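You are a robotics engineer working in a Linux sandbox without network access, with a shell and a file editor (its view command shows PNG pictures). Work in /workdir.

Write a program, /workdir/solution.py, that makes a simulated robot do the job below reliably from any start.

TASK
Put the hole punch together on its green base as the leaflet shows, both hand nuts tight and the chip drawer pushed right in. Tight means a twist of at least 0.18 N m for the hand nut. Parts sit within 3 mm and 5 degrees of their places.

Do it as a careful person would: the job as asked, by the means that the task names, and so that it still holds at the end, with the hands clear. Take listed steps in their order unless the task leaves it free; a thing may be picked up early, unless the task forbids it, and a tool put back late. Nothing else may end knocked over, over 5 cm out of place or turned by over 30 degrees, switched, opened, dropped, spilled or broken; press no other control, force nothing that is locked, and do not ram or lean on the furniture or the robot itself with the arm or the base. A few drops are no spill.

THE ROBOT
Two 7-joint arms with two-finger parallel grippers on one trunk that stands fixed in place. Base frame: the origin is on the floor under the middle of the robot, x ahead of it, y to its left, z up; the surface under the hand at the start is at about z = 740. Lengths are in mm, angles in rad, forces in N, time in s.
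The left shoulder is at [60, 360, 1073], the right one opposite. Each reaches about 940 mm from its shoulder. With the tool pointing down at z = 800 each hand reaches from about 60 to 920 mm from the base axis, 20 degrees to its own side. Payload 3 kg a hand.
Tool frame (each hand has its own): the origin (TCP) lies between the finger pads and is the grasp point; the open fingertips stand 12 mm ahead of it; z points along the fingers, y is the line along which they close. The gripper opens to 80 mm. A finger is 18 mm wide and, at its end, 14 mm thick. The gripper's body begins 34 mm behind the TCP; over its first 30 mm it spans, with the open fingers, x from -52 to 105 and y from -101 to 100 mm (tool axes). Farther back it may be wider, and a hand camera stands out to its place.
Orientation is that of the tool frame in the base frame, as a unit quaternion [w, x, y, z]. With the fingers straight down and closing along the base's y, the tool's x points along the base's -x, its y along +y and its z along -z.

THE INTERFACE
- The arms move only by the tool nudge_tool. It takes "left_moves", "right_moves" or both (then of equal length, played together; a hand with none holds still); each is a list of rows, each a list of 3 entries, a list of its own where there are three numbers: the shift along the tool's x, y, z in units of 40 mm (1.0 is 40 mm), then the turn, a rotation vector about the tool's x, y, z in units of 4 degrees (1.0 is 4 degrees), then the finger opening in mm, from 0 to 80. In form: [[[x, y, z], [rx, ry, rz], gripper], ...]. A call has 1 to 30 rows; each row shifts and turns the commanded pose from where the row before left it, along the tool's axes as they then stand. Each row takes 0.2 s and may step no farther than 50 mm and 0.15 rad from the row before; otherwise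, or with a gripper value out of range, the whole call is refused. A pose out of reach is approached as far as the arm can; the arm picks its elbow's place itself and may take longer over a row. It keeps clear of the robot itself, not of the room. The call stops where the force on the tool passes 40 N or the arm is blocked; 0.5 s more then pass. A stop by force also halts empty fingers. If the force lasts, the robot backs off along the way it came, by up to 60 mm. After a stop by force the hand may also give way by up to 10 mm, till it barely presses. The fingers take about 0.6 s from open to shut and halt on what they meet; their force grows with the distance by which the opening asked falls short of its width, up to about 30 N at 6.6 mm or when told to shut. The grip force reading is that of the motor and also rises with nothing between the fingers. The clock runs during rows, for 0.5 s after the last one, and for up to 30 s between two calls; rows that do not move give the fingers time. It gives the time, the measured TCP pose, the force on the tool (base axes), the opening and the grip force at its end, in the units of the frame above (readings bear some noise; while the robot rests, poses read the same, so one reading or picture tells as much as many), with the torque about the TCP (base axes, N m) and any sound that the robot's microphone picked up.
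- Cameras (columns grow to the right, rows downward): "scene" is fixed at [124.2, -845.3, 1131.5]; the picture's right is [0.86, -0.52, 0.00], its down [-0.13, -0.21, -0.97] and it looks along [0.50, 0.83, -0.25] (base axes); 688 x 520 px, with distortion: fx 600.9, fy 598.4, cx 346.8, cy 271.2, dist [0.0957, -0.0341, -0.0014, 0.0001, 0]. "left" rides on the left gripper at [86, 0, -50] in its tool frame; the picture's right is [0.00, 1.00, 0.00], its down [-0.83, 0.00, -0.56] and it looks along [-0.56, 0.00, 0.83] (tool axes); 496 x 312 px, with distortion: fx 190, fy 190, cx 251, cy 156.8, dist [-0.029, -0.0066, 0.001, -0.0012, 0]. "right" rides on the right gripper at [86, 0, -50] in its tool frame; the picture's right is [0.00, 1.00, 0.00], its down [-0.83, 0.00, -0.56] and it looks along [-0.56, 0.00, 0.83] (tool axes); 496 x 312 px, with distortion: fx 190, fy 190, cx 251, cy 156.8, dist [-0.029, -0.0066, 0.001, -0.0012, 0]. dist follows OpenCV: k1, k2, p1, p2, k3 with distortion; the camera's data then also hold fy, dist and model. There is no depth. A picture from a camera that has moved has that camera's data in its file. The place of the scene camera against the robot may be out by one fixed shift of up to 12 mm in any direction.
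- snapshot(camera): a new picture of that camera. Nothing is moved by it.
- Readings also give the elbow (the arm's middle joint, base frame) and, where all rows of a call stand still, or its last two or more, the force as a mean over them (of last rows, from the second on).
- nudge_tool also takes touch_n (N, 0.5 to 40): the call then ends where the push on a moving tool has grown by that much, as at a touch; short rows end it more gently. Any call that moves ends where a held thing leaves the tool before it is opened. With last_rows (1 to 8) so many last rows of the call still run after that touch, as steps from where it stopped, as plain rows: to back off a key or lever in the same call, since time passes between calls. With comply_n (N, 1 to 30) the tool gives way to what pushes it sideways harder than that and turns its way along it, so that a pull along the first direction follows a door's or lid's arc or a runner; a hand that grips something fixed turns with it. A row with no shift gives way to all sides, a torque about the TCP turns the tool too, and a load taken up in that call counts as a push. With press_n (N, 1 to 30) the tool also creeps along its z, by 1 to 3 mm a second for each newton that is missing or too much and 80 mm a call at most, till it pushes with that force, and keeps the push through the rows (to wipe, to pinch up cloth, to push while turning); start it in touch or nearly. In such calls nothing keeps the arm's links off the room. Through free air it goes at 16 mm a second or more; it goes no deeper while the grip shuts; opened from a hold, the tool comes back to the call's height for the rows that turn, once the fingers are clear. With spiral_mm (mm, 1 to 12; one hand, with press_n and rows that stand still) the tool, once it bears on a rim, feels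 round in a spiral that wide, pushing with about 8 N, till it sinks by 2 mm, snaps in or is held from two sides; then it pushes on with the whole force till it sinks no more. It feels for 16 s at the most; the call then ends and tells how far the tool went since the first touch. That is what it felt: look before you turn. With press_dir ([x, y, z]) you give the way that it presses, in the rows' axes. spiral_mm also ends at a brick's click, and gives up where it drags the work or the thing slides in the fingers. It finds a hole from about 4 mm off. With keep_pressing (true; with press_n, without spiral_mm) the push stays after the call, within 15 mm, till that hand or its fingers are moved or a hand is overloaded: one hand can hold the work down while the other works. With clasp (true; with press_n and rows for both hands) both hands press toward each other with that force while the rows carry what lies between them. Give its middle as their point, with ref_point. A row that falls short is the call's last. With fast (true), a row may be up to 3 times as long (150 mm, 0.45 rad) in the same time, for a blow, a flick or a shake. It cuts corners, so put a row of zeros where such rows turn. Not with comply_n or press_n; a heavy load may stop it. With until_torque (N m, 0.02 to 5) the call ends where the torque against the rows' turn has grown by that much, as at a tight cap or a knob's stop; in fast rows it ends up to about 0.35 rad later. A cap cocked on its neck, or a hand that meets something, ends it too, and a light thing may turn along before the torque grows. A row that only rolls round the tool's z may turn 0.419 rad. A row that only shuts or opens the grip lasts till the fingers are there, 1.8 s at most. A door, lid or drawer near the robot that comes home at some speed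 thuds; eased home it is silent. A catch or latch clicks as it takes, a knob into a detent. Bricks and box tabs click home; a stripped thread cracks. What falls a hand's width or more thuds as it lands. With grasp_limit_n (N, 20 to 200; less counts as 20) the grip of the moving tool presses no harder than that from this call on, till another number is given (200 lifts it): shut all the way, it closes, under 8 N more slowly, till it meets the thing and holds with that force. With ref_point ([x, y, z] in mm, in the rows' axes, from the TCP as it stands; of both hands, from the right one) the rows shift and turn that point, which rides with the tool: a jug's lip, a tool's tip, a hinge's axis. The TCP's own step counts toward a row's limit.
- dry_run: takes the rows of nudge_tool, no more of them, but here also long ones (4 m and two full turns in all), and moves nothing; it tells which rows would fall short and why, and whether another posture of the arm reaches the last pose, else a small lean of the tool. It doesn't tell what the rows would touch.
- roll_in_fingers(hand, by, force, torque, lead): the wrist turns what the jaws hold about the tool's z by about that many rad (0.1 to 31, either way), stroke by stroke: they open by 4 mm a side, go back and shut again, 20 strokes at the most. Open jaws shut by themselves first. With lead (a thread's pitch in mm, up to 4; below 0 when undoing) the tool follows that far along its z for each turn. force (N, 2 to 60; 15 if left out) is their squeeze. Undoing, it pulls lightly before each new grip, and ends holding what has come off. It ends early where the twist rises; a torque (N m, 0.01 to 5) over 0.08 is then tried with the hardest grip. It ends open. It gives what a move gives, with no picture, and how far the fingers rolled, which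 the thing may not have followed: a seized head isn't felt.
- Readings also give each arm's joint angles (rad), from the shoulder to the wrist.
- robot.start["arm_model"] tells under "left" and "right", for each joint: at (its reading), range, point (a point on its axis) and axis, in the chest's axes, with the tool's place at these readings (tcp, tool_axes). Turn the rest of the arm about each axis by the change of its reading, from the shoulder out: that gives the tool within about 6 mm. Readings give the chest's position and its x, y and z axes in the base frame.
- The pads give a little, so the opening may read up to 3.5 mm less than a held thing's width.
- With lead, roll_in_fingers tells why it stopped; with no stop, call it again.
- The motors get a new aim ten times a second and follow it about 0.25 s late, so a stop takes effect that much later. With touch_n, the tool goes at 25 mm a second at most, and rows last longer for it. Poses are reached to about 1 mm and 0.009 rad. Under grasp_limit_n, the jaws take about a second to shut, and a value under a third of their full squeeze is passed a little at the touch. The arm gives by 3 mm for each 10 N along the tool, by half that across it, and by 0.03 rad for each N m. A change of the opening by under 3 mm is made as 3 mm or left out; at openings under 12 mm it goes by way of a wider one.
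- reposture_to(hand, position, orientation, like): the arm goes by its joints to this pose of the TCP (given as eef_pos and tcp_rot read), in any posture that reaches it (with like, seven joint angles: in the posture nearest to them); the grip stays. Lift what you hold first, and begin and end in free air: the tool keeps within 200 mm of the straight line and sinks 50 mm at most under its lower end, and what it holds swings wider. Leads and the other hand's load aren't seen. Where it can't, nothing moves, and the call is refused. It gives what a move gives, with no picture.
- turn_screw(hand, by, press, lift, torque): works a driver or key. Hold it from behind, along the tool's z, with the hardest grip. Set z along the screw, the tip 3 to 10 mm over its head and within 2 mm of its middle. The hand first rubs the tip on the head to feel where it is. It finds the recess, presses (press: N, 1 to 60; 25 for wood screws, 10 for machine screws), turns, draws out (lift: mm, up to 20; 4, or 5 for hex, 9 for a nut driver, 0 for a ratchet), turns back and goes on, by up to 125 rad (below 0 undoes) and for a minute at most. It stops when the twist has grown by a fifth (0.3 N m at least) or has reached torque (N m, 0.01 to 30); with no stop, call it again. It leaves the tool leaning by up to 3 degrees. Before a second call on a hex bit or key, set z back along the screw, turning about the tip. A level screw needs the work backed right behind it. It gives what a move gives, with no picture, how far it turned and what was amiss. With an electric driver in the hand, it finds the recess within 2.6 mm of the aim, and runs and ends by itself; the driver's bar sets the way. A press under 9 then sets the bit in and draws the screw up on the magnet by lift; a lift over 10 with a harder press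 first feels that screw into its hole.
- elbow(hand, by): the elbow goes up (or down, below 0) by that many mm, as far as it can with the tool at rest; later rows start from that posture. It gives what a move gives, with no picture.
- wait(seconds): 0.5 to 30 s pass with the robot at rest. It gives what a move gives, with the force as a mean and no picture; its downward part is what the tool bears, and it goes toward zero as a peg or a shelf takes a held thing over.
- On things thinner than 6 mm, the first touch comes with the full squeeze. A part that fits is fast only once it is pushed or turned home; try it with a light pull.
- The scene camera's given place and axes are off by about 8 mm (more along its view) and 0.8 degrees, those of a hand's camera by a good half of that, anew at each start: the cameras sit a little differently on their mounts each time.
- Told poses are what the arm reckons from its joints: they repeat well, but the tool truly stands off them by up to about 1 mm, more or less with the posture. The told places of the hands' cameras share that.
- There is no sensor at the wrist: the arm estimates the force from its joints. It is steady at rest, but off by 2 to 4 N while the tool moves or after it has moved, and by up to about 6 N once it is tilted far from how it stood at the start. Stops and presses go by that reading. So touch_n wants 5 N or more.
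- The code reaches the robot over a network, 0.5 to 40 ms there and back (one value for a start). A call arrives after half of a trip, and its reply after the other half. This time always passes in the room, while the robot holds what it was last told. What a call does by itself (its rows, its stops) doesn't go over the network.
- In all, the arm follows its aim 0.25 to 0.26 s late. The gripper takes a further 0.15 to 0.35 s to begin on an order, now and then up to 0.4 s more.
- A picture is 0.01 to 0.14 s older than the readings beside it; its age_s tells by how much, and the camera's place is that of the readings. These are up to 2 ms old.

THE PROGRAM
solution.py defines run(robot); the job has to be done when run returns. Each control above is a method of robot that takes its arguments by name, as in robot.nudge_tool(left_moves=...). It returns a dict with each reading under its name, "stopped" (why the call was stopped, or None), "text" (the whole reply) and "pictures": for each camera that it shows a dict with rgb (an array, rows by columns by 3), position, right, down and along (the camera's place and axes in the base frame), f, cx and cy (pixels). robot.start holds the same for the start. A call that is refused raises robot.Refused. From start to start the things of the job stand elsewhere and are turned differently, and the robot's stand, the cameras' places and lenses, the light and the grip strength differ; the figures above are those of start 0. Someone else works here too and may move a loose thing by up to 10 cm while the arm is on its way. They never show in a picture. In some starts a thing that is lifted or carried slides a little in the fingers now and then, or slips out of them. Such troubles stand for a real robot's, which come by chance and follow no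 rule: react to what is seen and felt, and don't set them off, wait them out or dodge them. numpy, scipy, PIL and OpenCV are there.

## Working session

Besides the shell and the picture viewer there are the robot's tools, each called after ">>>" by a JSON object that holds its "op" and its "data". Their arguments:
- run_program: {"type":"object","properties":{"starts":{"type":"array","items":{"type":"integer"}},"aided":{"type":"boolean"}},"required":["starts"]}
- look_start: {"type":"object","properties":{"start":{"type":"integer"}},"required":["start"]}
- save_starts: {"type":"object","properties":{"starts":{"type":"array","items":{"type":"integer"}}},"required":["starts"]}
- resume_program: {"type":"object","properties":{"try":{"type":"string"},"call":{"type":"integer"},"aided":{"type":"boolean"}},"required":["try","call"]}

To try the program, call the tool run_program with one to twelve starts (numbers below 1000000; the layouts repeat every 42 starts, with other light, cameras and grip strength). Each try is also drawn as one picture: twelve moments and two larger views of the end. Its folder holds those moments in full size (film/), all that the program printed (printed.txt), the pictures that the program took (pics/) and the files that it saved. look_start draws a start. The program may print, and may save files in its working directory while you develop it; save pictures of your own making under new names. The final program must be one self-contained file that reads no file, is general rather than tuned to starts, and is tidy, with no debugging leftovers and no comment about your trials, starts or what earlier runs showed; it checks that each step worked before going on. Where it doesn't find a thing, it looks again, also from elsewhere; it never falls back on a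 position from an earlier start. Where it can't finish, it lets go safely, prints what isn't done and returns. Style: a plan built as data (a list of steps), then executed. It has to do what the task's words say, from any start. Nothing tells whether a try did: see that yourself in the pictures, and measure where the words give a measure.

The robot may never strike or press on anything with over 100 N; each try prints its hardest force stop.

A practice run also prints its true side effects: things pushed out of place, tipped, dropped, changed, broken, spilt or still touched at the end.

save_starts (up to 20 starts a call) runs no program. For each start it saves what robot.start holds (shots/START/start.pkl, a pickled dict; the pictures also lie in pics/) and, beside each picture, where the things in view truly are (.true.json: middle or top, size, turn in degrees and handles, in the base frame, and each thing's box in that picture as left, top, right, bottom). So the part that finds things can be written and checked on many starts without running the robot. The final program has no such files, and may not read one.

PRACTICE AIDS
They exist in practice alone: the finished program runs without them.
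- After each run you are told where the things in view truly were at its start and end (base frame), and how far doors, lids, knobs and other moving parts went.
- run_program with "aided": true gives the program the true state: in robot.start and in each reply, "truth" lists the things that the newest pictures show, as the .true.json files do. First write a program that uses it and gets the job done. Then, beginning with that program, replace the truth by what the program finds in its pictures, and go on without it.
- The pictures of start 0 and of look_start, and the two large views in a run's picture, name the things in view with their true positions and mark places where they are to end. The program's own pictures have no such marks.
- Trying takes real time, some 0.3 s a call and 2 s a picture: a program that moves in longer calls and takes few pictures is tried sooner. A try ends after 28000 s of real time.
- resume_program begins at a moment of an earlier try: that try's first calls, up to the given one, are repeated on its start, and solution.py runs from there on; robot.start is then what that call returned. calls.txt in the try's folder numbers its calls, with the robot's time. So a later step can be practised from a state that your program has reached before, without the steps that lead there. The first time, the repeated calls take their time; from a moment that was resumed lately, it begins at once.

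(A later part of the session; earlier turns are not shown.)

```bash
cd /workdir && ls && cat build.sh && wc -l src/*.py && diff -r src src_bak14 | head -200
```

```text
_sol.py
ba.py
ba0.pkl
ba1.pkl
ba2.py
bias.py
build.sh
c1.py
cal.pkl
cal2.pkl
cal3.pkl
cal4.pkl
cal7.pkl
cal7.py
col.py
colours.pkl
crop.py
det.out
det.pkl
det.py
det.txt
det2.out
det2.py
det3.py
det_new.txt
det_old.pkl
dev.py
dims.py
e1.py
e10.py
e11.py
e12.py
e13.py
e14.py
e2.py
e3.py
e4.py
e5.py
e6.py
e7.py
e8.py
e9.py
ed.py
gl.py
look.py
mont.py
nt.sh
orth.py
pics
pl.py
pl.txt
pl2.py
pl3.py
pl3.txt
pl3b.txt
rec.py
runs
rv.py
scenes
scenes_old
shots
solution.py
src
src_bak10
src_bak11
src_bak12
src_bak13
src_bak14
src_bak5
src_bak6
src_bak8
src_bak9
st1.py
start0
stuck.py
t.py
t1.py
t10.py
t11.py
t12.py
t13.py
t14.py
t15.py
t16.py
t17.py
t18.py
t19.py
t2.py
t20.py
t21.py
t22.py
t23.py
t24.py
t25.py
t26.py
t27.py
t28.py
t29.py
t3.py
t30.py
t4.py
t5.py
t6.py
t7.py
t8.py
t9.py
truth.pkl
truth.py
v
vis.py
wall.py
x1.py
x2.py
x3.py
x4.py
x5.py
x6.py
x7.py
xlib.py
cd /workdir
if [ "$1" = final ]; then cat src/*.py | grep -v '  #D$' > solution.py; else cat src/*.py rec.py > solution.py; fi
if [ -f "$1" ]; then echo "_STATE='$(base64 -w0 $1)'" >> solution.py; fi
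if [ -f "$2" ]; then cat $2 >> solution.py; fi
python -c "import ast;ast.parse(open('/workdir/solution.py').read())"; wc -l solution.py
    21 src/00_head.py
    60 src/10_geometry.py
   196 src/15_solids.py
    95 src/20_arm.py
   143 src/30_camera.py
    94 src/35_hand.py
   139 src/40_fit.py
   234 src/45_find.py
    71 src/50_room.py
   259 src/55_plan.py
   187 src/60_steps.py
   230 src/70_motion.py
   312 src/80_job.py
  2041 total
diff -r src/45_find.py src_bak14/45_find.py
158c158
<     That of a pin is also lessened where it could not stand, among edges of its own colour and at clutter.
---
>     That of a pin is also lessened on its tip with nothing to lean on, among edges of its own colour and at clutter.
166,167d165
<     foot = points[points[:, 2] < points[:, 2].min() + 3].mean(axis=0)
<     borne = 45 < thing.tilt < 135 or min(foot[2] - TABLE, *solids_of(known).gaps(foot[None])) < 6
170c168
<     return support * (1 - doubt) * (1 if borne and propped else 0.3)
---
>     return support * (1 - doubt) * (1 if propped else 0.3)
diff -r src/60_steps.py src_bak14/60_steps.py
141,145d140
<     def strays(self):
<         """The loose parts that have fallen on the punch."""
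<         return [thing for thing in self.loose() if not self.doubted(thing)
<                 and (np.abs(apply(inverse(self.base.pose), thing.middle)[:2]) < BASE.solids[0].half[:2]).all()]
< 
147,148c142,144
<         """What to move next for this step. Strays go first."""
<         strays = self.strays()
---
>         """What to move next for this step. Parts that have fallen on the punch go first."""
>         strays = [thing for thing in self.loose() if not self.doubted(thing)
>                   and (np.abs(apply(inverse(self.base.pose), thing.middle)[:2]) < BASE.solids[0].half[:2]).all()]
162c158
<         if not tops or stray.support < LEAST_SUPPORT or not self.moving_aside(stray, self.without(stray, *row))[1]:
---
>         if not tops or stray.support < LEAST_SUPPORT or self.effort(stray, self.without(stray, *row)) == 99:
diff -r src/70_motion.py src_bak14/70_motion.py
157,159c157
<                 seen = self.refit(thing, views, self.without(thing), least=0.3 * least)
<                 faint = seen and seen.support < 0.7 * least * thing.kind.plainness
<                 self.replace(thing, Thing(thing.kind, thing.pose, seen.support) if faint else seen)
---
>                 self.replace(thing, self.refit(thing, views, self.without(thing), least=0.7 * least))
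diff -r src/80_job.py src_bak14/80_job.py
201,202d200
<             if self.strays():
<                 self.look_around(self.strays()[0].middle, FRONT + AROUND)
212c210
<                 for part in dict.fromkeys(self.strays() + self.loose(step.kind)):
---
>                 for part in self.loose(step.kind):
```

```bash
cd /workdir && sh build.sh runs/051_start196/state_365.pkl && cat rec.py
```

```text
2106 solution.py


import pickle as _pk, time as _tm, traceback as _tb
np.set_printoptions(precision=1,suppress=True,linewidth=200,legacy='1.25')
_NF=[]; _R=[]
def note(*a):
    if not _NF: _NF.append(open('notes.txt','w'))
    print('%d'%(len(_R[0].log)-1) if _R else '',*a,file=_NF[0],flush=True)
_NAMES={'spacer':'brass spacer','spring':'return spring','pin':'punch pin'}
def truth(hand,kind,pose,goal):
    if not _R: return
    T=[t for n,k,r in _R[0].log[-2:] for t in r.get('truth',[]) if t['name']==_NAMES.get(kind.name,kind.name)]
    m=apply(pose,kind.middle)
    if T:
        t=min(T[::-1],key=lambda t:np.linalg.norm(t['centre']-m)); note('  TRUE',t['centre'],'est',m,'yaw',t['yaw'],'tilt',t['tilt'])
class _Rec:
    def __init__(s,r): s.r=r; s.start=r.start; s.Refused=r.Refused; s.log=[('start',{},s._pack(r.start))]; s.t=_tm.time()
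    def _pack(s,r):
        r=dict(r)
        if 'pictures' in r: r['pictures']={c:{**p,'rgb':cv2.imencode('.png',p['rgb'])[1]} for c,p in r['pictures'].items()}
        return r
    def __getattr__(s,n):
        def f(**k):
            t=_tm.time()
            try: r=getattr(s.r,n)(**k)
            except s.Refused as e: note('REFUSED',n,str(e)[:200]); s.log.append((n,k,{'refused':str(e)})); raise
            s.log.append((n,k,{**s._pack(r),'real':_tm.time()-t}))
            x=[l for l in r['text'].split('\n') if 'sound' in l or 'hear' in l]
            if x: note('SOUND',*x)
            return r
        return f
_J=[]
_init=Job.__init__
def _jinit(s,*a): _init(s,*a); _J.append(s)
Job.__init__=_jinit
_run=run
def run(robot):
    r=_Rec(robot); _R.append(r)
    try: _run(r)
    except Exception: note(_tb.format_exc()); print('CRASH')
    finally:
        _pk.dump(r.log,open('log.pkl','wb'))
        if _J: _pk.dump({h.side:(h.offset,h.mount,h.table_tint) for h in _J[0].hands},open('cal.pkl','wb'))
        note('END real %.0f s, in calls %.0f s'%(_tm.time()-r.t,sum(l[2].get('real',0) for l in r.log)))
_KINDS={k.name:k for k in STOCK}; _KINDS['base']=BASE
def dump_state(job,number):
    st=dict(number=number,cal={h.side:(h.offset,h.mount,h.table_tint,h.opening) for h in job.hands},
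      things=[(t.kind.name,t.pose,t in job.seated,None if t.kind.name in _KINDS else [(s.pose,s.half,s.round,s.colour) for s in t.kind.solids]) for t in job.things])
    _pk.dump(st,open('state_%d.pkl'%(len(_R[0].log)-1),'wb'))
def load_state(job):
    if '_STATE' not in globals(): return 0
    import base64; st=_pk.loads(base64.b64decode(_STATE))
    for h in job.hands:
        h.offset,h.mount,h.table_tint,h.opening=st['cal'][h.side]; h.read(h.robot.start)
    for n,p,seated,so in st['things']:
        t=Thing(_KINDS.get(n) or StandIn(n,[Solid(*s) for s in so]),p); job.things.append(t)
        if seated: job.seated.append(t)
        if n=='base': job.base=t
    return st['number']
_hinit=Hand.__init__
def _h2(s,robot,side):
    if side not in robot.start['pictures']: robot.start['pictures'][side]=robot.r.snapshot(camera=side)['pictures'][side]
    _hinit(s,robot,side)
Hand.__init__=_h2
```

>>> {"op": "resume_program", "data": {"try": "051_start196", "call": 365, "aided": true}}

```text
start 196: the program ran to its end; ended at 1341 s after 218 calls; force stops 0; side effects: none; picture: runs/052_start196/film.png
truly, at the start (base frame, mm): die plate middle [574.0, 252.0, 751.0], turned 1.0 degrees; guide block middle [521.0, 333.0, 783.0], turned 7.0 degrees; brass spacer middle [562.0, -220.0, 758.0], turned -89.0 degrees; brass spacer middle [606.0, -219.0, 758.0], turned -89.0 degrees; return spring middle [666.0, -72.0, 753.0], turned 11.0 degrees; punch pin middle [467.0, -220.0, 745.0], turned 8.0 degrees; return spring middle [528.0, 20.0, 753.0], turned 64.0 degrees; punch pin middle [514.0, -34.0, 745.0], turned -143.0 degrees; return spring middle [422.0, 0.0, 753.0], turned -64.0 degrees; punch pin middle [548.0, -87.0, 745.0], turned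 91.0 degrees; return spring middle [573.0, 45.0, 753.0], turned 111.0 degrees; punch pin middle [705.0, -39.0, 745.0], turned -88.0 degrees; press bar middle [736.0, 180.0, 759.0], turned -115.0 degrees; chip drawer middle [609.0, -372.0, 748.0], turned -73.0 degrees; hand nut middle [650.0, -218.0, 756.0], turned -89.0 degrees; hand nut middle [738.0, -293.0, 748.0], turned 163.0 degrees
truly, at the end (base frame, mm): die plate middle [630.0, 51.0, 771.0], turned -90.0 degrees; guide block middle [630.0, 50.0, 814.0], turned -90.0 degrees; brass spacer middle [642.0, -28.0, 776.0], turned -57.0 degrees; return spring middle [620.0, 2.0, 806.0], turned -170.0 degrees; punch pin middle [620.0, 67.0, 803.0], turned 167.0 degrees; return spring middle [620.0, 34.0, 806.0], turned 98.0 degrees; punch pin middle [620.0, 2.0, 803.0], turned -163.0 degrees; return spring middle [621.0, 66.0, 806.0], turned -80.0 degrees; punch pin middle [620.0, 98.0, 803.0], turned -168.0 degrees; return spring middle [621.0, 98.0, 806.0], turned -158.0 degrees; punch pin middle [620.0, 34.0, 803.0], turned -15.0 degrees; press bar middle [627.0, 51.0, 847.0], turned -90.0 degrees; chip drawer middle [608.0, 50.0, 750.0], turned -90.0 degrees; hand nut middle [642.0, 128.0, 805.0], turned -136.0 degrees; hand nut middle [642.0, -28.0, 805.0], turned 175.0 degrees; brass letter middle [535.0, 505.0, 760.0], turned -88.0 degrees
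```

```bash
cd /workdir && sh build.sh && cat src/00_head.py src/10_geometry.py src/15_solids.py src/20_arm.py
```

```text
2105 solution.py
"""Puts the four-hole punch together on its green base, in the order of the leaflet.

Lengths are in mm and angles in degrees unless named otherwise. A pose is a 4 x 4 matrix.
The frame of a part has z up as the part sits in the punch, x along the row of pins and y
toward the back of the punch.
"""
import copy
import functools
import itertools
from dataclasses import dataclass

import cv2
import numpy as np
from scipy import ndimage, signal
from scipy.spatial.transform import Rotation

X, Y, Z = np.eye(3)
SIDES = ("left", "right")
TABLE = 740.0
LEAST_SUPPORT = 0.11
MARGINS = (1, 2.3, 3.7, 5.5, 14)


# ---------------------------------------------------------------- poses

def shift(x=0.0, y=0.0, z=0.0):
    pose = np.eye(4)
    pose[:3, 3] = x, y, z
    return pose


def spin(axis, degrees=1.0):
    """The rotation by the vector axis * degrees."""
    pose = np.eye(4)
    pose[:3, :3] = cv2.Rodrigues(np.radians(np.asarray(axis, float) * degrees))[0]
    return pose


def placed(pose, position):
    return np.c_[pose[:, :3], [*position, 1.0]]


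def inverse(pose):
    return np.linalg.inv(pose)


def apply(pose, points):
    return np.asarray(points) @ pose[:3, :3].T + pose[:3, 3]


def unit(vectors):
    return vectors / np.maximum(np.linalg.norm(vectors, axis=-1, keepdims=True), 1e-9)


def turn_vector(pose):
    return Rotation.from_matrix(pose[..., :3, :3]).as_rotvec(degrees=True)


def angle_between(a, b):
    return np.degrees(np.arccos(np.clip(unit(a) @ unit(b), -1, 1)))


def distance(a, b):
    return np.linalg.norm(a[:3, 3] - b[:3, 3])


def bearing(vector):
    return np.degrees(np.arctan2(vector[1], vector[0]))


def wrapped(degrees):
    return (degrees + 180) % 360 - 180


def swing(start, end):
    """The shortest rotation that takes one direction to another."""
    axis = np.cross(start, end)
    return spin(unit(axis) if np.linalg.norm(axis) > 1e-9 else X, angle_between(start, end))


DOWN = spin(Y, 180)


# ---------------------------------------------------------------- shapes

@dataclass
class Solid:
    """A box or an upright cylinder in the frame of its part. A hole has only its top rim seen."""
    pose: np.ndarray
    half: np.ndarray
    round: bool
    colour: str

    def corners(self):
        return self.filling(self.half.min() if self.round else 1e4)

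    def edges(self, pitch):
        """Rows of: a point on an edge, the edge's direction and the normals of its two faces."""
        sides = 24 if self.round else 4
        turns = (np.arange(sides + 1) + 0.5) * 2 * np.pi / sides
        ring = np.c_[np.cos(turns), np.sin(turns), 0 * turns]
        corners = (ring * 1.005 if self.round else np.sign(ring)) * self.half
        normals = unit(np.cross(np.diff(corners, axis=0), Z))
        top, rows = Z * self.half, []
        for i, normal in enumerate(normals):
            for a, b, other in ((corners[i] + top, corners[i + 1] + top, Z),
                                (corners[i] - top, corners[i + 1] - top, -Z),
                                (corners[i] - top, corners[i] + top, normals[i - 1])):
                count = max(1, int(np.linalg.norm(b - a) / pitch))
                rows += [(a + (b - a) * (k + 1) / (count + 1), unit(b - a), normal, other) for k in range(count)]
        rows = np.array(rows) @ self.pose[:3, :3].T
        rows[:, 0] += self.pose[:3, 3]
        return rows

    def filling(self, pitch):
        """Points that fill the solid up to its faces."""
        grid = np.stack(np.meshgrid(*[np.linspace(-1, 1, 2 + int(2 * h / pitch)) for h in self.half]), -1).reshape(-1, 3)
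        if self.round:
            grid[:, :2] *= np.abs(grid[:, :2]).max(axis=1, keepdims=True) / np.hypot(*grid[:, :2].T)[:, None].clip(1e-9)
        return apply(self.pose, grid * self.half)


def box(x, y, z, colour=""):
    return Solid(shift(*np.mean([x, y, z], axis=1)), np.ptp([x, y, z], axis=1) / 2, False, colour)


def rod(x, y, diameter, z, colour=""):
    return Solid(shift(x, y, np.mean(z)), np.array([diameter, diameter, np.ptp(z)]) / 2, True, colour)


class Solids:
    """Solids put in their places, for questions about many points at once."""

    def __init__(self, groups):
        pairs = [(pose, solid) for pose, solids in groups for solid in solids]
        self.frames = inverse(np.reshape([pose @ solid.pose for pose, solid in pairs], (-1, 4, 4)))
        self.half = np.reshape([solid.half for _, solid in pairs], (-1, 1, 3))
        self.round = np.array([solid.round for _, solid in pairs], bool)

    def local(self, points):
        return points @ self.frames[:, :3, :3].transpose(0, 2, 1) + self.frames[:, None, :3, 3]

    def crossed(self, starts, ends):
        return self.entries(starts, ends) < 1

    def entries(self, starts, ends):
        """For each line from a start to its end: the share of the way up to the first solid, or 1."""
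        origin = self.local(starts) / self.half
        way = self.local(np.atleast_2d(ends)) / self.half - origin + 1e-9
        first, second = (-1 - origin) / way, (1 - origin) / way
        near, far = np.minimum(first, second).max(axis=2), np.maximum(first, second).min(axis=2)
        origin, way = origin[self.round, :, :2], way[self.round, :, :2]
        a, b, c = (way * way).sum(2), (way * origin).sum(2), (origin * origin).sum(2) - 1
        root = np.sqrt(np.maximum(b * b - a * c, 0))
        near[self.round] = np.maximum(near[self.round], (-b - root) / a)
        far[self.round] = np.minimum(far[self.round], (-b + root) / a)
        return np.where((near < far) & (far > 0), near, 1).min(axis=0, initial=1)

    def gaps(self, points):
        """The distance of each point from the nearest solid, below 0 inside it."""
        local = np.abs(self.local(points))
        local[self.round, :, 0] = np.hypot(local[self.round, :, 0], local[self.round, :, 1])
        local[self.round, :, 1] = 0
        beyond = local - self.half
        gaps = np.linalg.norm(np.maximum(beyond, 0), axis=2) + np.minimum(beyond.max(axis=2), 0)
        return gaps.min(axis=0, initial=1e3)


class Kind:
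    """The shape of one sort of thing."""

    def __init__(self, name, solids, holes=(), pitch=4.0, lies=(0,), lifts=(0, 8), lookalikes=(), fringe=0.0, headroom=0.0,
                 plainness=1.0):
        """lies: the tilts about x in which it may rest; lifts: the heights of what it may rest on;
        lookalikes: turns in its frame that hardly change its look from above; fringe: how much larger it is than it looks;
        headroom: how far the hands keep above it; plainness: how much more plainly than other things it shows."""
        self.lookalikes, self.fringe, self.headroom, self.plainness = lookalikes, fringe, headroom, plainness
        self.name, self.solids, self.holes, self.lies, self.lifts = name, solids, holes, lies, lifts
        self.round = all(solid.round and not solid.pose[:2, 3].any() for solid in solids)
        self.colour = solids[0].colour
        self.points = np.concatenate([solid.filling(pitch) for solid in solids])
        cores = [apply(solid.pose, apply(inverse(solid.pose), solid.filling(pitch)) * (1 - 1.2 / solid.half).clip(0.3))
                 for solid in solids if solid.colour == self.colour]
        self.core = np.random.default_rng(0).permutation(np.concatenate(cores))[:120]
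        self.middle = (self.points.min(axis=0) + self.points.max(axis=0)) / 2
        self.radius = np.linalg.norm(self.points - self.middle, axis=1).max()
        rims = [hole.edges(pitch) for hole in holes]
        rims = [rim[rim[:, 3, 2] > 0.5] * [[1], [1], [-1], [1]] for rim in rims]
        edges = [solid.edges(pitch) for solid in solids] + rims
        self.edges = np.concatenate(edges)
        self.edge_colours = np.repeat([solid.colour for solid in (*solids, *holes)], [len(e) for e in edges])
        self.rim = np.arange(len(self.edges)) >= len(self.edges) - sum(map(len, rims))

    def keep_edges(self, chosen):
        self.edges, self.edge_colours, self.rim = self.edges[chosen], self.edge_colours[chosen], self.rim[chosen]


class StandIn(Kind):
    """The rough shape of something that is no part of the punch."""

    def __init__(self, name, solids):
        super().__init__(name, solids, pitch=30)


@dataclass(eq=False)
class Thing:
    kind: Kind
    pose: np.ndarray
    support: float = 0.0

    @property
    def middle(self):
        return apply(self.pose, self.kind.middle)

    @property
    def tilt(self):
        return angle_between(self.pose[:3, 2], Z)

    def tops(self):
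        """The corner of the thing's footprint, and its height over the table for every square millimetre and margin."""
        points = apply(self.pose, self.kind.points)
        low, high = points.min(axis=0).astype(int) - MARGINS[-1] - 1, points.max(axis=0).astype(int) + MARGINS[-1] + 3
        above = np.mgrid[low[0]:high[0], low[1]:high[1], high[2]:high[2] + 1].reshape(3, -1).T
        depth = high[2] - TABLE
        heights = depth * (1 - solids_of([self]).entries(above, above - depth * Z))
        heights = (heights + self.kind.headroom * (heights > 0)).reshape(high[:2] - low[:2]).astype(np.float32)
        radii = np.hypot(*np.mgrid[-MARGINS[-1]:MARGINS[-1] + 1, -MARGINS[-1]:MARGINS[-1] + 1])
        return low[:2], np.dstack([cv2.dilate(heights, np.uint8(radii <= margin)) for margin in MARGINS])


def solids_of(things):
    return Solids([(thing.pose, thing.kind.solids) for thing in things])


def tipped(degrees, height):
    """Turns to four sides about a point on the part's axis."""
    return [shift(z=height) @ spin(axis, degrees) @ shift(z=-height) for axis in (X, -X, Y, -Y)]


REVERSED = [spin(Z, 180)]
ROW = [(x, -10) for x in (-48, -16, 16, 48)]
STUDS = [(-78, 12), (78, 12)]
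POSTS = [(-32, 12), (32, 12)]

BASE = Kind("base", [box((-107.8, 107.8), (-44.8, 44.8), (0.4, 28), "green"),
                     *[rod(x, y, 8, (28, 70), "steel") for x, y in STUDS]],
            [rod(x, y, 8, (20, 28), "green") for x, y in ROW], pitch=5, lifts=(0,), lookalikes=REVERSED)
DIE = Kind("die plate", [box((-90, 90), (-22, 22), (0, 6), "slate")],
           [*[rod(x, y, 6.4, (0, 6), "slate") for x, y in ROW], *[rod(x, y, 8.6, (0, 6), "slate") for x, y in STUDS]],
           lookalikes=REVERSED)
SPACER = Kind("spacer", [rod(0, 0, 20, (0, 5), "yellow")], [rod(0, 0, 8.6, (0, 5), "yellow")],
              pitch=2.5, lifts=(0, 8, 16))
GUIDE = Kind("guide block", [box((-90, 90), (-22, 22), (0, 18), "steel"),
                             *[rod(x, y, 8, (18, 70), "steel") for x, y in POSTS]],
             [*[rod(x, y, 12.8, (14, 18), "steel") for x, y in ROW],
              *[rod(x, y, 8.6, (0, 18), "steel") for x, y in STUDS]], lookalikes=REVERSED)
NUT = Kind("hand nut", [rod(0, 0, 28, (0, 16), "black")], [rod(0, 0, 8, (0, 16), "black")],
           pitch=3, lies=(0, 90), lookalikes=tipped(22, 8))
SPRING = Kind("spring", [rod(0, 0, 11.3, (0.6, 25.4), "yellow")], pitch=2.5, lies=(0, 90), fringe=0.5, headroom=3.5, plainness=1.6)
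PIN = Kind("pin", [rod(0, 0, 13.5, (40.4, 48.7), "steel"), rod(0, 0, 5.7, (1.6, 40.4), "steel"),
                   rod(0, 0, 4.4, (0.6, 1.6), "steel")],
           pitch=2.5, lies=(84, 0, 180), lookalikes=tipped(12, 44.5), fringe=0.2, headroom=2)
BAR = Kind("press bar", [box((-62, 62), (-11, 11), (0, 12), "red"),
                         *[box((x - 10, x + 10), (11, 31), (0, 12), "red") for x, _ in POSTS],
                         rod(0, 0, 15, (12, 23), "black"), rod(0, 0, 35, (23, 38), "black")],
           [rod(x, 22, 8.6, (0, 12), "red") for x, _ in POSTS])
DRAWER = Kind("chip drawer", [box((-63, 63), (-20, 47), (0, 16), "blue"), box((-12, 12), (-46, -20), (0, 16), "blue")])
BOARD = Kind("board", [box((-88, 88), (-68, 68), (0, 8), "wood"), box((-82, 82), (34, 58), (8, 28), "wood"),
                       *[rod(x, 0, 6, (8, 20), "steel") for x in (-66, -22, 22, 66)],
                       *[rod(x, -46, 12, (8, 16), "wood") for x in (-66, -22)]],
             [rod(x, 46, 7, (8, 28), "wood") for x in (-66, -22, 22, 66)], pitch=5, lifts=(0,), lookalikes=REVERSED)
REST = Kind("slat rest", [*[box((-51, 51), (y - 6, y + 6), (0, 4), "wood") for y in (-62, 62)],
                          *[box((x - 5, x + 5), (-68, 68), (0, 8), "wood") for x in (-56, 56)]], pitch=5, lifts=(0,))
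PADS = Kind("pads", [box((-9.47, 9.47), (y, y + 7.74), (-4.74, 9.33), "black") for y in (-48.74, 41)], pitch=0.4)
PADS.keep_edges(np.abs(PADS.edges[:, 0, 1]) > 42.5)


# ---------------------------------------------------------------- arms

class Kinematics:
    """Forward and inverse kinematics of one arm, for many postures at once."""

    def __init__(self, model, chest):
        self.rest = np.array(model["at"])
        self.low, self.high = np.array(model["range"]).T
        self.points = apply(chest, model["point"])
        self.axes = unit(np.array(model["axis"]) @ chest[:3, :3].T)
        self.skews = np.array([np.cross(np.eye(3), axis) for axis in self.axes])
        self.tool = chest @ pose_of(model["tcp"], model["tool_axes"])
        self.shoulder = self.points[0]

    def forward(self, joints):
        """The tool's poses, and a point on and the direction of each joint's axis."""
        angles = (joints - self.rest)[..., None, None]
        turns = np.eye(3) + np.sin(angles) * self.skews + (1 - np.cos(angles)) * (self.skews @ self.skews)
        links = np.tile(np.eye(4), (len(joints), 7, 1, 1))
        links[..., :3, :3] = turns
        links[..., :3, 3] = self.points - (turns @ self.points[..., None])[..., 0]
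        for i in range(1, 7):
            links[:, i] = links[:, i - 1] @ links[:, i]
        rotations = links[..., :3, :3]
        points = (rotations @ self.points[..., None])[..., 0] + links[..., :3, 3]
        return links[:, 6] @ self.tool, points, (rotations @ self.axes[..., None])[..., 0]

    def converge(self, targets, joints, steps, upright=0.0):
        """Damped least squares; 'upright' draws the elbow into the arm's vertical plane."""
        for step in range(steps + 1):
            tools, points, axes = self.forward(joints)
            offset = (targets[:, :3, 3] - tools[:, :3, 3]) / 400
            twist = np.radians(turn_vector(targets[:, :3, :3] @ tools[:, :3, :3].transpose(0, 2, 1)))
            error = np.c_[offset, twist]
            if step == steps:
                break
            jacobian = np.concatenate([np.cross(axes, tools[:, None, :3, 3] - points) / 400, axes], axis=2)
            solver = jacobian @ np.linalg.inv(jacobian.transpose(0, 2, 1) @ jacobian + 4e-4 * np.eye(6))
            change = (solver @ error[..., None])[..., 0]
            if upright and step < steps - 6:
                pull = -upright * joints * [0, 0, 1, 0, 0.5, 0, 0]
                change += pull - (solver @ (pull[:, None] @ jacobian).transpose(0, 2, 1))[..., 0]
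            change /= np.maximum(1, np.abs(change).max(axis=1, keepdims=True) / 0.4)
            joints = np.clip(joints + change, self.low, self.high)
        return joints, np.linalg.norm(error, axis=1) < 0.003

    def postures(self, targets):
        """Elbow-up postures for these poses, and how much room each leaves at the joints."""
        seeds = np.tile(self.rest, (len(targets), 1))
        sweep = [bearing(t[:3, 3] - self.shoulder) - bearing(self.tool[:3, 3] - self.shoulder) for t in targets]
        roll = [heading(t) - heading(self.tool) - s for t, s in zip(targets, sweep)]
        seeds[:, 0] += np.radians(sweep) * np.sign(self.axes[0, 2])
        seeds[:, 6] += np.radians(roll) * np.sign(self.axes[6, 2])
        middle = (self.low[6] + self.high[6]) / 2
        seeds[:, 6] = middle + np.radians(wrapped(np.degrees(seeds[:, 6] - middle)))
        joints, reached = self.converge(targets, np.clip(seeds, self.low, self.high), 24, upright=0.3)
        return joints, np.where(reached, self.room(joints), -1.0)

    def room(self, joints):
        """The least angle in rad to a joint's end or to the stretched elbow."""
        ends = np.minimum(joints - self.low, self.high - joints).min(axis=1)
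        return np.minimum(ends, joints[:, 3] - 0.55)

    def track(self, joints, path):
        """The postures that the arm passes along a path, or None where it would fall short."""
        passed = [np.array([joints])]
        for pose in path:
            joints, reached = self.converge(pose[None], passed[-1], 4)
            if not reached[0]:
                return None
            passed.append(joints)
        return np.concatenate(passed[1:])


def pose_of(position, axes):
    pose = shift(*position)
    pose[:3, :3] = Rotation.from_matrix(np.transpose(axes)).as_matrix()
    return pose


def heading(tool):
    """The tool's turn about the vertical, counted from DOWN, with its lean taken out."""
    return bearing((swing(tool[:3, 2], -Z) @ tool)[:3, 0] * -1)


def interpolate(start, end, stride, winding=0):
    """Poses on the straight way from start to end; winding adds whole turns about the vertical."""
    leans = [turn_vector(swing(-Z, pose[:3, 2])) for pose in (start, end)]
    roll = wrapped(heading(end) - heading(start)) + 360 * winding
    turning = np.hypot(roll, np.linalg.norm(leans[1] - leans[0]))
    count = int(max(1, np.ceil(distance(start, end) / stride), np.ceil(turning / 7.0)))
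    return [placed(spin(leans[0] + t * (leans[1] - leans[0])) @ spin(Z, heading(start) + t * roll) @ DOWN,
                   start[:3, 3] + t * (end[:3, 3] - start[:3, 3])) for t in np.arange(1, count + 1) / count]
```

```bash
cd /workdir && cat src/30_camera.py src/35_hand.py src/40_fit.py
```

```text
# ---------------------------------------------------------------- pictures

# Colours as ranges of the logarithms of red / green, blue / green and brightness, against the table's.
COLOURS = {
    "table": [(-0.04, 0.045), (-0.06, 0.048), (-1.0, 0.5)],
    "green": [(-0.5, -0.15), (-0.08, 0.14), (-2, 0.4)],
    "steel": [(-0.14, 0.05), (0.048, 0.23), (-0.85, 1)],
    "slate": [(-0.14, 0.01), (0.07, 0.25), (-1.5, -0.15)],
    "black": [(-0.13, 0.06), (0.02, 0.23), (-3, -0.25)],
    "red": [(0.28, 1.5), (-0.03, 0.24), (-2, 0.5)],
    "blue": [(-0.6, -0.07), (0.27, 0.9), (-2, 0.5)],
    "yellow": [(-0.08, 0.25), (-1.5, -0.245), (-2, 1)],
    "wood": [(0.075, 0.28), (-0.245, -0.03), (-1.4, 0.4)],
}


def likeness(tint, colour):
    """From 0 to 1: how well each tint goes with a colour."""
    low, high = np.array(COLOURS[colour], np.float32).T
    within = np.minimum(tint - low, high - tint) / np.float32([0.04, 0.04, 0.3])
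    return np.clip(0.5 + np.minimum(np.minimum(within[..., 0], within[..., 1]), within[..., 2]), 0, 1)


def tints(rgb):
    logs = np.log(rgb.astype(np.float32) + 6)
    return np.stack([logs[..., 0] - logs[..., 1], logs[..., 2] - logs[..., 1], logs.mean(axis=-1)], axis=-1)


def commonest(values, widths):
    """The densest spot of a cloud of values."""
    middle = np.median(values, axis=0)
    for scale in (5, 3, 2, 1, 1, 1):
        weights = np.exp(-0.5 * (((values - middle) / (scale * np.array(widths))) ** 2).sum(axis=1)) + 1e-12
        middle = weights @ values / weights.sum()
    return middle


def sample(image, pixels):
    """The image's values at pixels given as rows by columns by 2."""
    return cv2.remap(image, pixels.astype(np.float32), None, cv2.INTER_LINEAR, borderMode=cv2.BORDER_REPLICATE)


class View:
    """One picture of a hand camera, with the pose of the tool that took it."""

    def __init__(self, picture, hand):
        self.hand, self.width, self.told = hand, hand.width, hand.told
        self.raw = picture["rgb"]
        self.lens = np.array([[picture["f"], 0, picture["cx"] - 0.5],
                              [0, picture.get("fy", picture["f"]), picture["cy"] - 0.5], [0, 0, 1]])
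        self.distortion = np.array(picture["dist"], float)
        self.maps = {}

    @property
    def rgb(self):
        return cv2.GaussianBlur(self.raw.astype(np.float32), None, 0.6)

    @property
    def tool(self):
        return self.hand.offset @ self.told

    @property
    def camera(self):
        return self.tool @ self.hand.mount

    def pixels(self, local):
        """The pixels of points in the camera's frame."""
        x, y = local[..., 0], local[..., 1]
        depth = np.maximum(local[..., 2], np.hypot(x, y) / 2)
        x, y = x / depth, y / depth
        k1, k2, p1, p2 = self.distortion[:4].tolist()
        (fx, _, cx), (_, fy, cy) = self.lens[:2].tolist()
        r2 = x * x + y * y
        radial = 1 + k1 * r2 + k2 * r2 * r2
        return np.stack([cx + fx * (x * radial + 2 * p1 * x * y + p2 * (r2 + 2 * x * x)),
                         cy + fy * (y * radial + 2 * p2 * x * y + p1 * (r2 + 2 * y * y))], axis=-1)

    def project(self, points):
        return self.pixels(apply(inverse(self.camera), points))

    def rays(self, pixels):
        flat = cv2.undistortPoints(np.reshape(pixels, (-1, 1, 2)).astype(float), self.lens, self.distortion)[:, 0]
        return unit(np.c_[flat, np.ones(len(flat))] @ self.camera[:3, :3].T)

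    def at_height(self, pixels, height):
        rays, eye = self.rays(pixels), self.camera[:3, 3]
        return eye + rays * ((height - eye[2]) / np.minimum(rays[:, 2], -1e-3))[:, None]

    def tints(self):
        """Each pixel's tint against that of the table around it, which is followed bit by bit into other light.

        Where the picture is burnt out in red, nothing says that it is less red than the table.
        """
        tint = (tints(self.rgb) - self.hand.table_tint).astype(np.float32)
        tint[(self.rgb[..., 0] > 247) & (tint[..., 0] < 0), 0] = 0
        coarse, light = np.ascontiguousarray(tint[2::4, 2::4]), 0
        for _ in range(4):
            bare = likeness(coarse - light, "table")[..., None] ** 2 * self.open_pixels()[2::4, 2::4, None]
            around = cv2.GaussianBlur(np.dstack([coarse * bare, bare]), None, 8)
            light = around[..., :3] / (around[..., 3:] + 0.08)
        return tint - cv2.resize(light, tint.shape[1::-1])

    def likeness(self, colour, pixels):
        """From 0 to 1: how well the picture goes with a colour at these pixels."""
        return sample(self.colours()[colour], pixels) / np.float32(255)

    def colours(self):
        if "colours" not in self.maps:
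            tint = self.tints()
            self.maps["colours"] = {colour: np.uint8(255.9 * likeness(tint, colour)) for colour in COLOURS}
        return self.maps["colours"]

    def shades(self):
        """Brightness, two colour differences and the likeness to steel: edges are looked for in these."""
        if "shades" not in self.maps:
            red, blue, light = self.hand.table_tint
            balanced = self.rgb / np.exp(light + np.array([red, 0, blue]) - (red + blue) / 3)
            mixed = balanced @ [[0.33, 1.5, 0], [0.33, -1.5, -1.5], [0.33, 0, 1.5]]
            steel = cv2.GaussianBlur(self.colours()["steel"] / 1020, None, 0.7)
            self.maps["shades"] = np.dstack([mixed, steel]).astype(np.float32)
        return self.maps["shades"]

    def open_pixels(self):
        """1 where the picture shows the room, 0 at its border and on the gripper."""
        if "open" not in self.maps:
            to_camera = inverse(self.hand.mount)
            mask = np.zeros(self.raw.shape[:2], np.float32)
            mask[2:min(len(mask) - 2, int(self.pixels(apply(to_camera, [19, 70, -34]))[1])), 2:-2] = 1
            for side, sections in itertools.product((-1, 1), itertools.pairwise(FINGER_SECTIONS)):
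                corners = [(x, side * (self.width / 2 + y), z) for z, depth, *ys in sections for x in (-depth, depth) for y in ys]
                outline = cv2.convexHull(self.pixels(apply(to_camera, corners)).astype(np.float32))
                cv2.fillConvexPoly(mask, np.round(outline).astype(np.int32), 0)
            self.maps["open"] = cv2.erode(mask, np.ones((3, 3)))
        return self.maps["open"]

    def shows(self, pixels):
        return sample(self.open_pixels(), pixels.reshape(len(pixels), -1, 2)).reshape(pixels.shape[:-1]) > 0.5


# z, half the depth, and from where to where a finger stands out beyond half the opening
FINGER_SECTIONS = [(11.2, 9, 0.5, 14), (-5.5, 9, 0.5, 16), (-23, 11, 9, 27), (-38, 11, 0, 27)]


# ---------------------------------------------------------------- hands

def rows_for(step, opening):
    """The fewest rows that make this step of the tool."""
    way, turn = step[:3, 3].round(3), turn_vector(step).round(3)
    most = 8.2 if way.any() or turn[:2].any() else 23
    count = int(max(1, np.ceil(np.linalg.norm(way) / 48), np.ceil(np.linalg.norm(turn) / most)))
    return [[(apply(spin(turn, -done / count), way) / count / 40).tolist(), (turn / count / 4).tolist(), float(opening)]
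            for done in range(count)]


class Hand:
    """One arm with its gripper and camera. Its load is what it holds, in the tool's frame."""

    def __init__(self, robot, side):
        start = robot.start
        self.robot, self.side = robot, side
        self.arm = Kinematics(start["arm_model"][side], pose_of(start["chest position"], start["chest axes"]))
        self.offset, self.opening, self.load, self.misses = np.eye(4), 80.0, None, []
        self.read(start)
        picture = start["pictures"][side]
        self.mount = self.told_mount = inverse(self.told) @ pose_of(picture["position"], [picture[k] for k in ("right", "down", "along")])
        self.learn_table([View(picture, self)])

    @property
    def pose(self):
        return self.offset @ self.told

    def learn_table(self, views):
        upper = np.concatenate([tints(view.rgb[:200:4, ::4]).reshape(-1, 3) for view in views])
        self.table_tint = commonest(upper, [0.02, 0.02, 0.3])

    def read(self, reply):
        w, x, y, z = reply[self.side + "_tcp_rot"]
        self.told = pose_of(reply[self.side + "_eef_pos"], Rotation.from_quat([x, y, z, w]).as_matrix().T)
        self.joints = np.array(reply[self.side + "_joint angles"])
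        self.width = reply[self.side + "_width"]
        self.force = np.array(reply[self.side + "_wrist_force"])  #D
        self.torque = np.array(reply[self.side + "_ft_torque"])  #D
        self.stopped = reply["stopped"] or ""
        if self.load and (self.width < 2 or "left the tool" in self.stopped):
            note("LOST", self.load.kind.name, self.pose[:3, 3], self.width, self.stopped[:80])  #D
            self.load = None

    def follow(self, path, openings=None, **options):
        """Runs through these poses; tells whether nothing stopped the hand."""
        legs = zip([self.pose, *path], path, openings or itertools.repeat(self.opening))
        rows = [row for start, end, opening in legs for row in rows_for(inverse(start) @ end, opening)]
        for first in range(0, len(rows), 30):
            self.read(self.robot.nudge_tool(**{self.side + "_moves": rows[first:first + 30]}, **options))
            if self.stopped:
                return False
        return True

    def slide(self, target, stride=40.0, **options):
        return self.follow(interpolate(self.pose, target, stride), **options)

    def ease(self, target):
        """A small correction, made by way of a little hop because the joints stick."""
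        self.follow([shift(z=4) @ target, target, target])

    def feel_in(self, inward):
        """Presses gently that way and circles until the load sinks into its hole."""
        self.follow([self.pose], press_n=7, spiral_mm=3, press_dir=(inward @ self.pose[:3, :3]).tolist())

    def twist(self, degrees, torque, pitch):
        """Turns what lies between the fingers down its thread; tells whether it took that torque."""
        self.read(self.robot.roll_in_fingers(hand=self.side, by=np.radians(degrees).item(), force=40, torque=torque, lead=pitch))
        return "torque asked for" in self.stopped

    def roll_to(self, pose):
        """Opens, and only then rolls to the heading of that pose."""
        self.follow([self.pose, self.pose @ spin(Z, wrapped(heading(self.pose) - heading(pose)))])

    def rise(self, height):
        return self.slide(shift(z=height) @ self.pose, 15)

    def grip(self, opening):
        self.opening = opening
        self.follow([self.pose])

    def reposture(self, target, joints):
        x, y, z, w = Rotation.from_matrix(target[:3, :3]).as_quat()
        try:
            self.read(self.robot.reposture_to(hand=self.side, position=target[:3, 3].tolist(),
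                                              orientation=[w, x, y, z], like=joints.tolist()))
        except self.robot.Refused:
            return False
        return not self.stopped

    def look(self):
        return View(self.robot.snapshot(camera=self.side)["pictures"][self.side], self)


# ---------------------------------------------------------------- fitting shapes to pictures

class Outline:
    """A thing's visible outline in one view, with the edges that the picture has near it."""

    def __init__(self, view, kind, pose, blockers, reach):
        self.view = view
        eye = view.camera[:3, 3]
        points, tangents, first, second = kind.edges.transpose(1, 0, 2)
        toward = unit(apply(inverse(pose), eye) - points)
        facing = [(normals * toward).sum(axis=1) > 0 for normals in (first, second)]
        keep = np.flatnonzero(np.where(kind.rim, facing[1], facing[0] != facing[1]))
        outward = unit(np.cross(tangents, toward))
        outward *= np.sign((outward * (first + second * ~kind.rim[:, None])).sum(axis=1, keepdims=True))
        pixels = view.project(apply(pose, points))
        keep = keep[view.shows(pixels)[keep]]
        lifted = apply(pose, (points + 0.6 * np.where(kind.rim[:, None], second, outward))[keep])
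        keep = keep[~(blockers.crossed(lifted, eye) | Solids([(pose, kind.solids)]).crossed(lifted, eye))]
        self.points, self.anchors, self.kept = points[keep], pixels[keep], keep
        if not len(keep):
            return
        along, across = (view.project(apply(pose, self.points + 0.2 * d[keep])) - self.anchors for d in (tangents, outward))
        along = unit(along)
        self.normals = unit(across - along * (across * along).sum(axis=1, keepdims=True))
        self.find_edges(along, kind.edge_colours[keep], reach)

    def find_edges(self, along, colours, reach):
        """Along each normal: where the picture has edges, and how much each looks like the thing's own."""
        steps = np.arange(-reach - 2, reach + 2.1, 0.5)
        lines = self.anchors[:, None] + steps[:, None] * self.normals[:, None]
        shades = sum(sample(self.view.shades(), lines + side * along[:, None]) for side in (-0.8, 0, 0.8)) / 3
        slope = np.linalg.norm(shades[:, 2:] - shades[:, :-2], axis=2)
        before, peak, after = slope[:, 2:-4], slope[:, 3:-3], slope[:, 4:-2]
        self.offsets = steps[4:-4] + 0.25 * np.clip((before - after) / (before - 2 * peak + after - 1e-9), -1, 1)
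        contrast = peak / (shades[:, 4:-4, 0] + 0.3)
        own = np.zeros(lines.shape[:2])
        for colour in set(colours):
            own[colours == colour] = self.view.likeness(colour, lines[colours == colour])
        inside, outside = np.maximum(own[:, :-8], own[:, 1:-7]), own[:, 8:]
        self.strengths = ((peak > before) & (peak >= after)) * contrast ** 2 / (contrast ** 2 + 0.05 ** 2)
        self.strengths *= (0.1 + 0.9 * inside) * (1 - 0.6 * outside) * self.view.shows(lines[:, 4:-4])

    def shifts(self, in_camera):
        """How far each outline point moves along its normal with the thing at another pose."""
        return ((self.view.pixels(apply(in_camera, self.points)) - self.anchors) * self.normals).sum(axis=1)

    def pull(self, shifts, blur):
        """The way from each outline point to the edges near it, and the trust in it."""
        gaps = self.offsets - shifts[:, None]
        weights = self.strengths * np.exp(-0.5 * (gaps / blur) ** 2)
        sharpened = weights ** 2
        return (sharpened * gaps).sum(axis=1) / (sharpened.sum(axis=1) + 1e-9), weights.max(axis=1)


def nudged(pose, change, about=(0, 0, 0)):
    """The pose shifted by change[:3] and turned by change[3:] about one of its own points."""
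    centre = apply(pose, about)
    return shift(*(centre + change[:3])) @ spin(change[3:6]) @ shift(*-centre) @ pose


def settle(trace, spread, reaches):
    """The values that lay outlines best on their edges, and the share of the outlines that lies on edges.

    trace(values, reach) gives pairs of an outline and a function that tells, for any values,
    the pose of its thing in its camera. The values stay within about their spread.
    """
    spread = np.array(spread, float)
    values, probes = np.zeros(len(spread)), 0.01 * np.eye(len(spread))[spread > 0]
    for reach in reaches:
        traced = [(outline, pose) for outline, pose in trace(values, reach) if len(outline.points)]
        if not traced:
            return values, 0.0
        slopes = np.concatenate([np.transpose([outline.shifts(pose(values + probe)) - outline.shifts(pose(values))
                                               for probe in probes]) for outline, pose in traced]) / 0.01
        for blur in np.geomspace(reach / 2, max(0.6, reach / 6), 5):
            gaps, trust = np.hstack([outline.pull(outline.shifts(pose(values)), blur) for outline, pose in traced])
            weighted, stiffness = slopes.T * trust / blur ** 2, spread[spread > 0] ** -2
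            values[spread > 0] += np.linalg.solve(weighted @ slopes + np.diag(stiffness),
                                                  weighted @ gaps - stiffness * values[spread > 0])
    return values, trust.mean()


def fit(thing, views, others, spread, reaches=(6, 3, 2), frame=None):
    """The thing moved to where the views show it; the spread counts in a frame, or else about its middle."""
    blockers = solids_of(others)
    frame = shift(*thing.middle) if frame is None else frame

    def pose(values):
        return frame @ nudged(np.eye(4), values) @ inverse(frame) @ thing.pose

    def trace(values, reach):
        return [(Outline(view, thing.kind, pose(values), blockers, reach),
                 lambda v, back=inverse(view.camera): back @ pose(v)) for view in views]

    values, support = settle(trace, spread, reaches)
    return Thing(thing.kind, pose(values), support)


def calibrate(base, views):
    """Finds the base, each camera's place on its gripper and each arm's offset, all at once.

    The base ties the views together; the finger pads, fully open, tie the camera to the tool.
    """
    hands = list(dict.fromkeys(view.hand for view in views))
    nothing = solids_of([])
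    pad_views = []
    for hand in hands:
        own = [view for view in views if view.hand is hand]
        pad_views.append(copy.copy(own[0]))
        pad_views[-1].raw = np.mean([view.raw for view in own], axis=0)
        pad_views[-1].maps = {"open": np.ones(own[0].raw.shape[:2], np.float32)}

    def mounting(values, hand):
        change = values[6 + 9 * hands.index(hand):][:9]
        return shift(*change[6:]), hand.told_mount @ nudged(np.eye(4), change)

    def base_in_camera(values, view):
        offset, mount = mounting(values, view.hand)
        return inverse(offset @ view.told @ mount) @ nudged(base.pose, values)

    def adopt(values):
        for hand in hands:
            hand.offset, hand.mount = mounting(values, hand)
        for view in views:
            view.maps.pop("open", None)

    def trace(values, reach):
        adopt(values)
        traced = [(Outline(view, BASE, nudged(base.pose, values), nothing, reach),
                   lambda v, view=view: base_in_camera(v, view)) for view in views]
        return traced + [(Outline(view, PADS, view.tool, nothing, reach),
                          lambda v, view=view: inverse(mounting(v, view.hand)[1])) for view in pad_views if reach < 10]

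    spread = [20, 20, 0, 0, 0, 10] + [5, 5, 10, 0.7, 0.7, 0.7, 0.35, 0.35, 0.35] * len(hands)
    values, support = settle(trace, spread, (16, 10, 6, 6, 3, 2))
    adopt(values)
    return Thing(BASE, nudged(base.pose, values), support)
```

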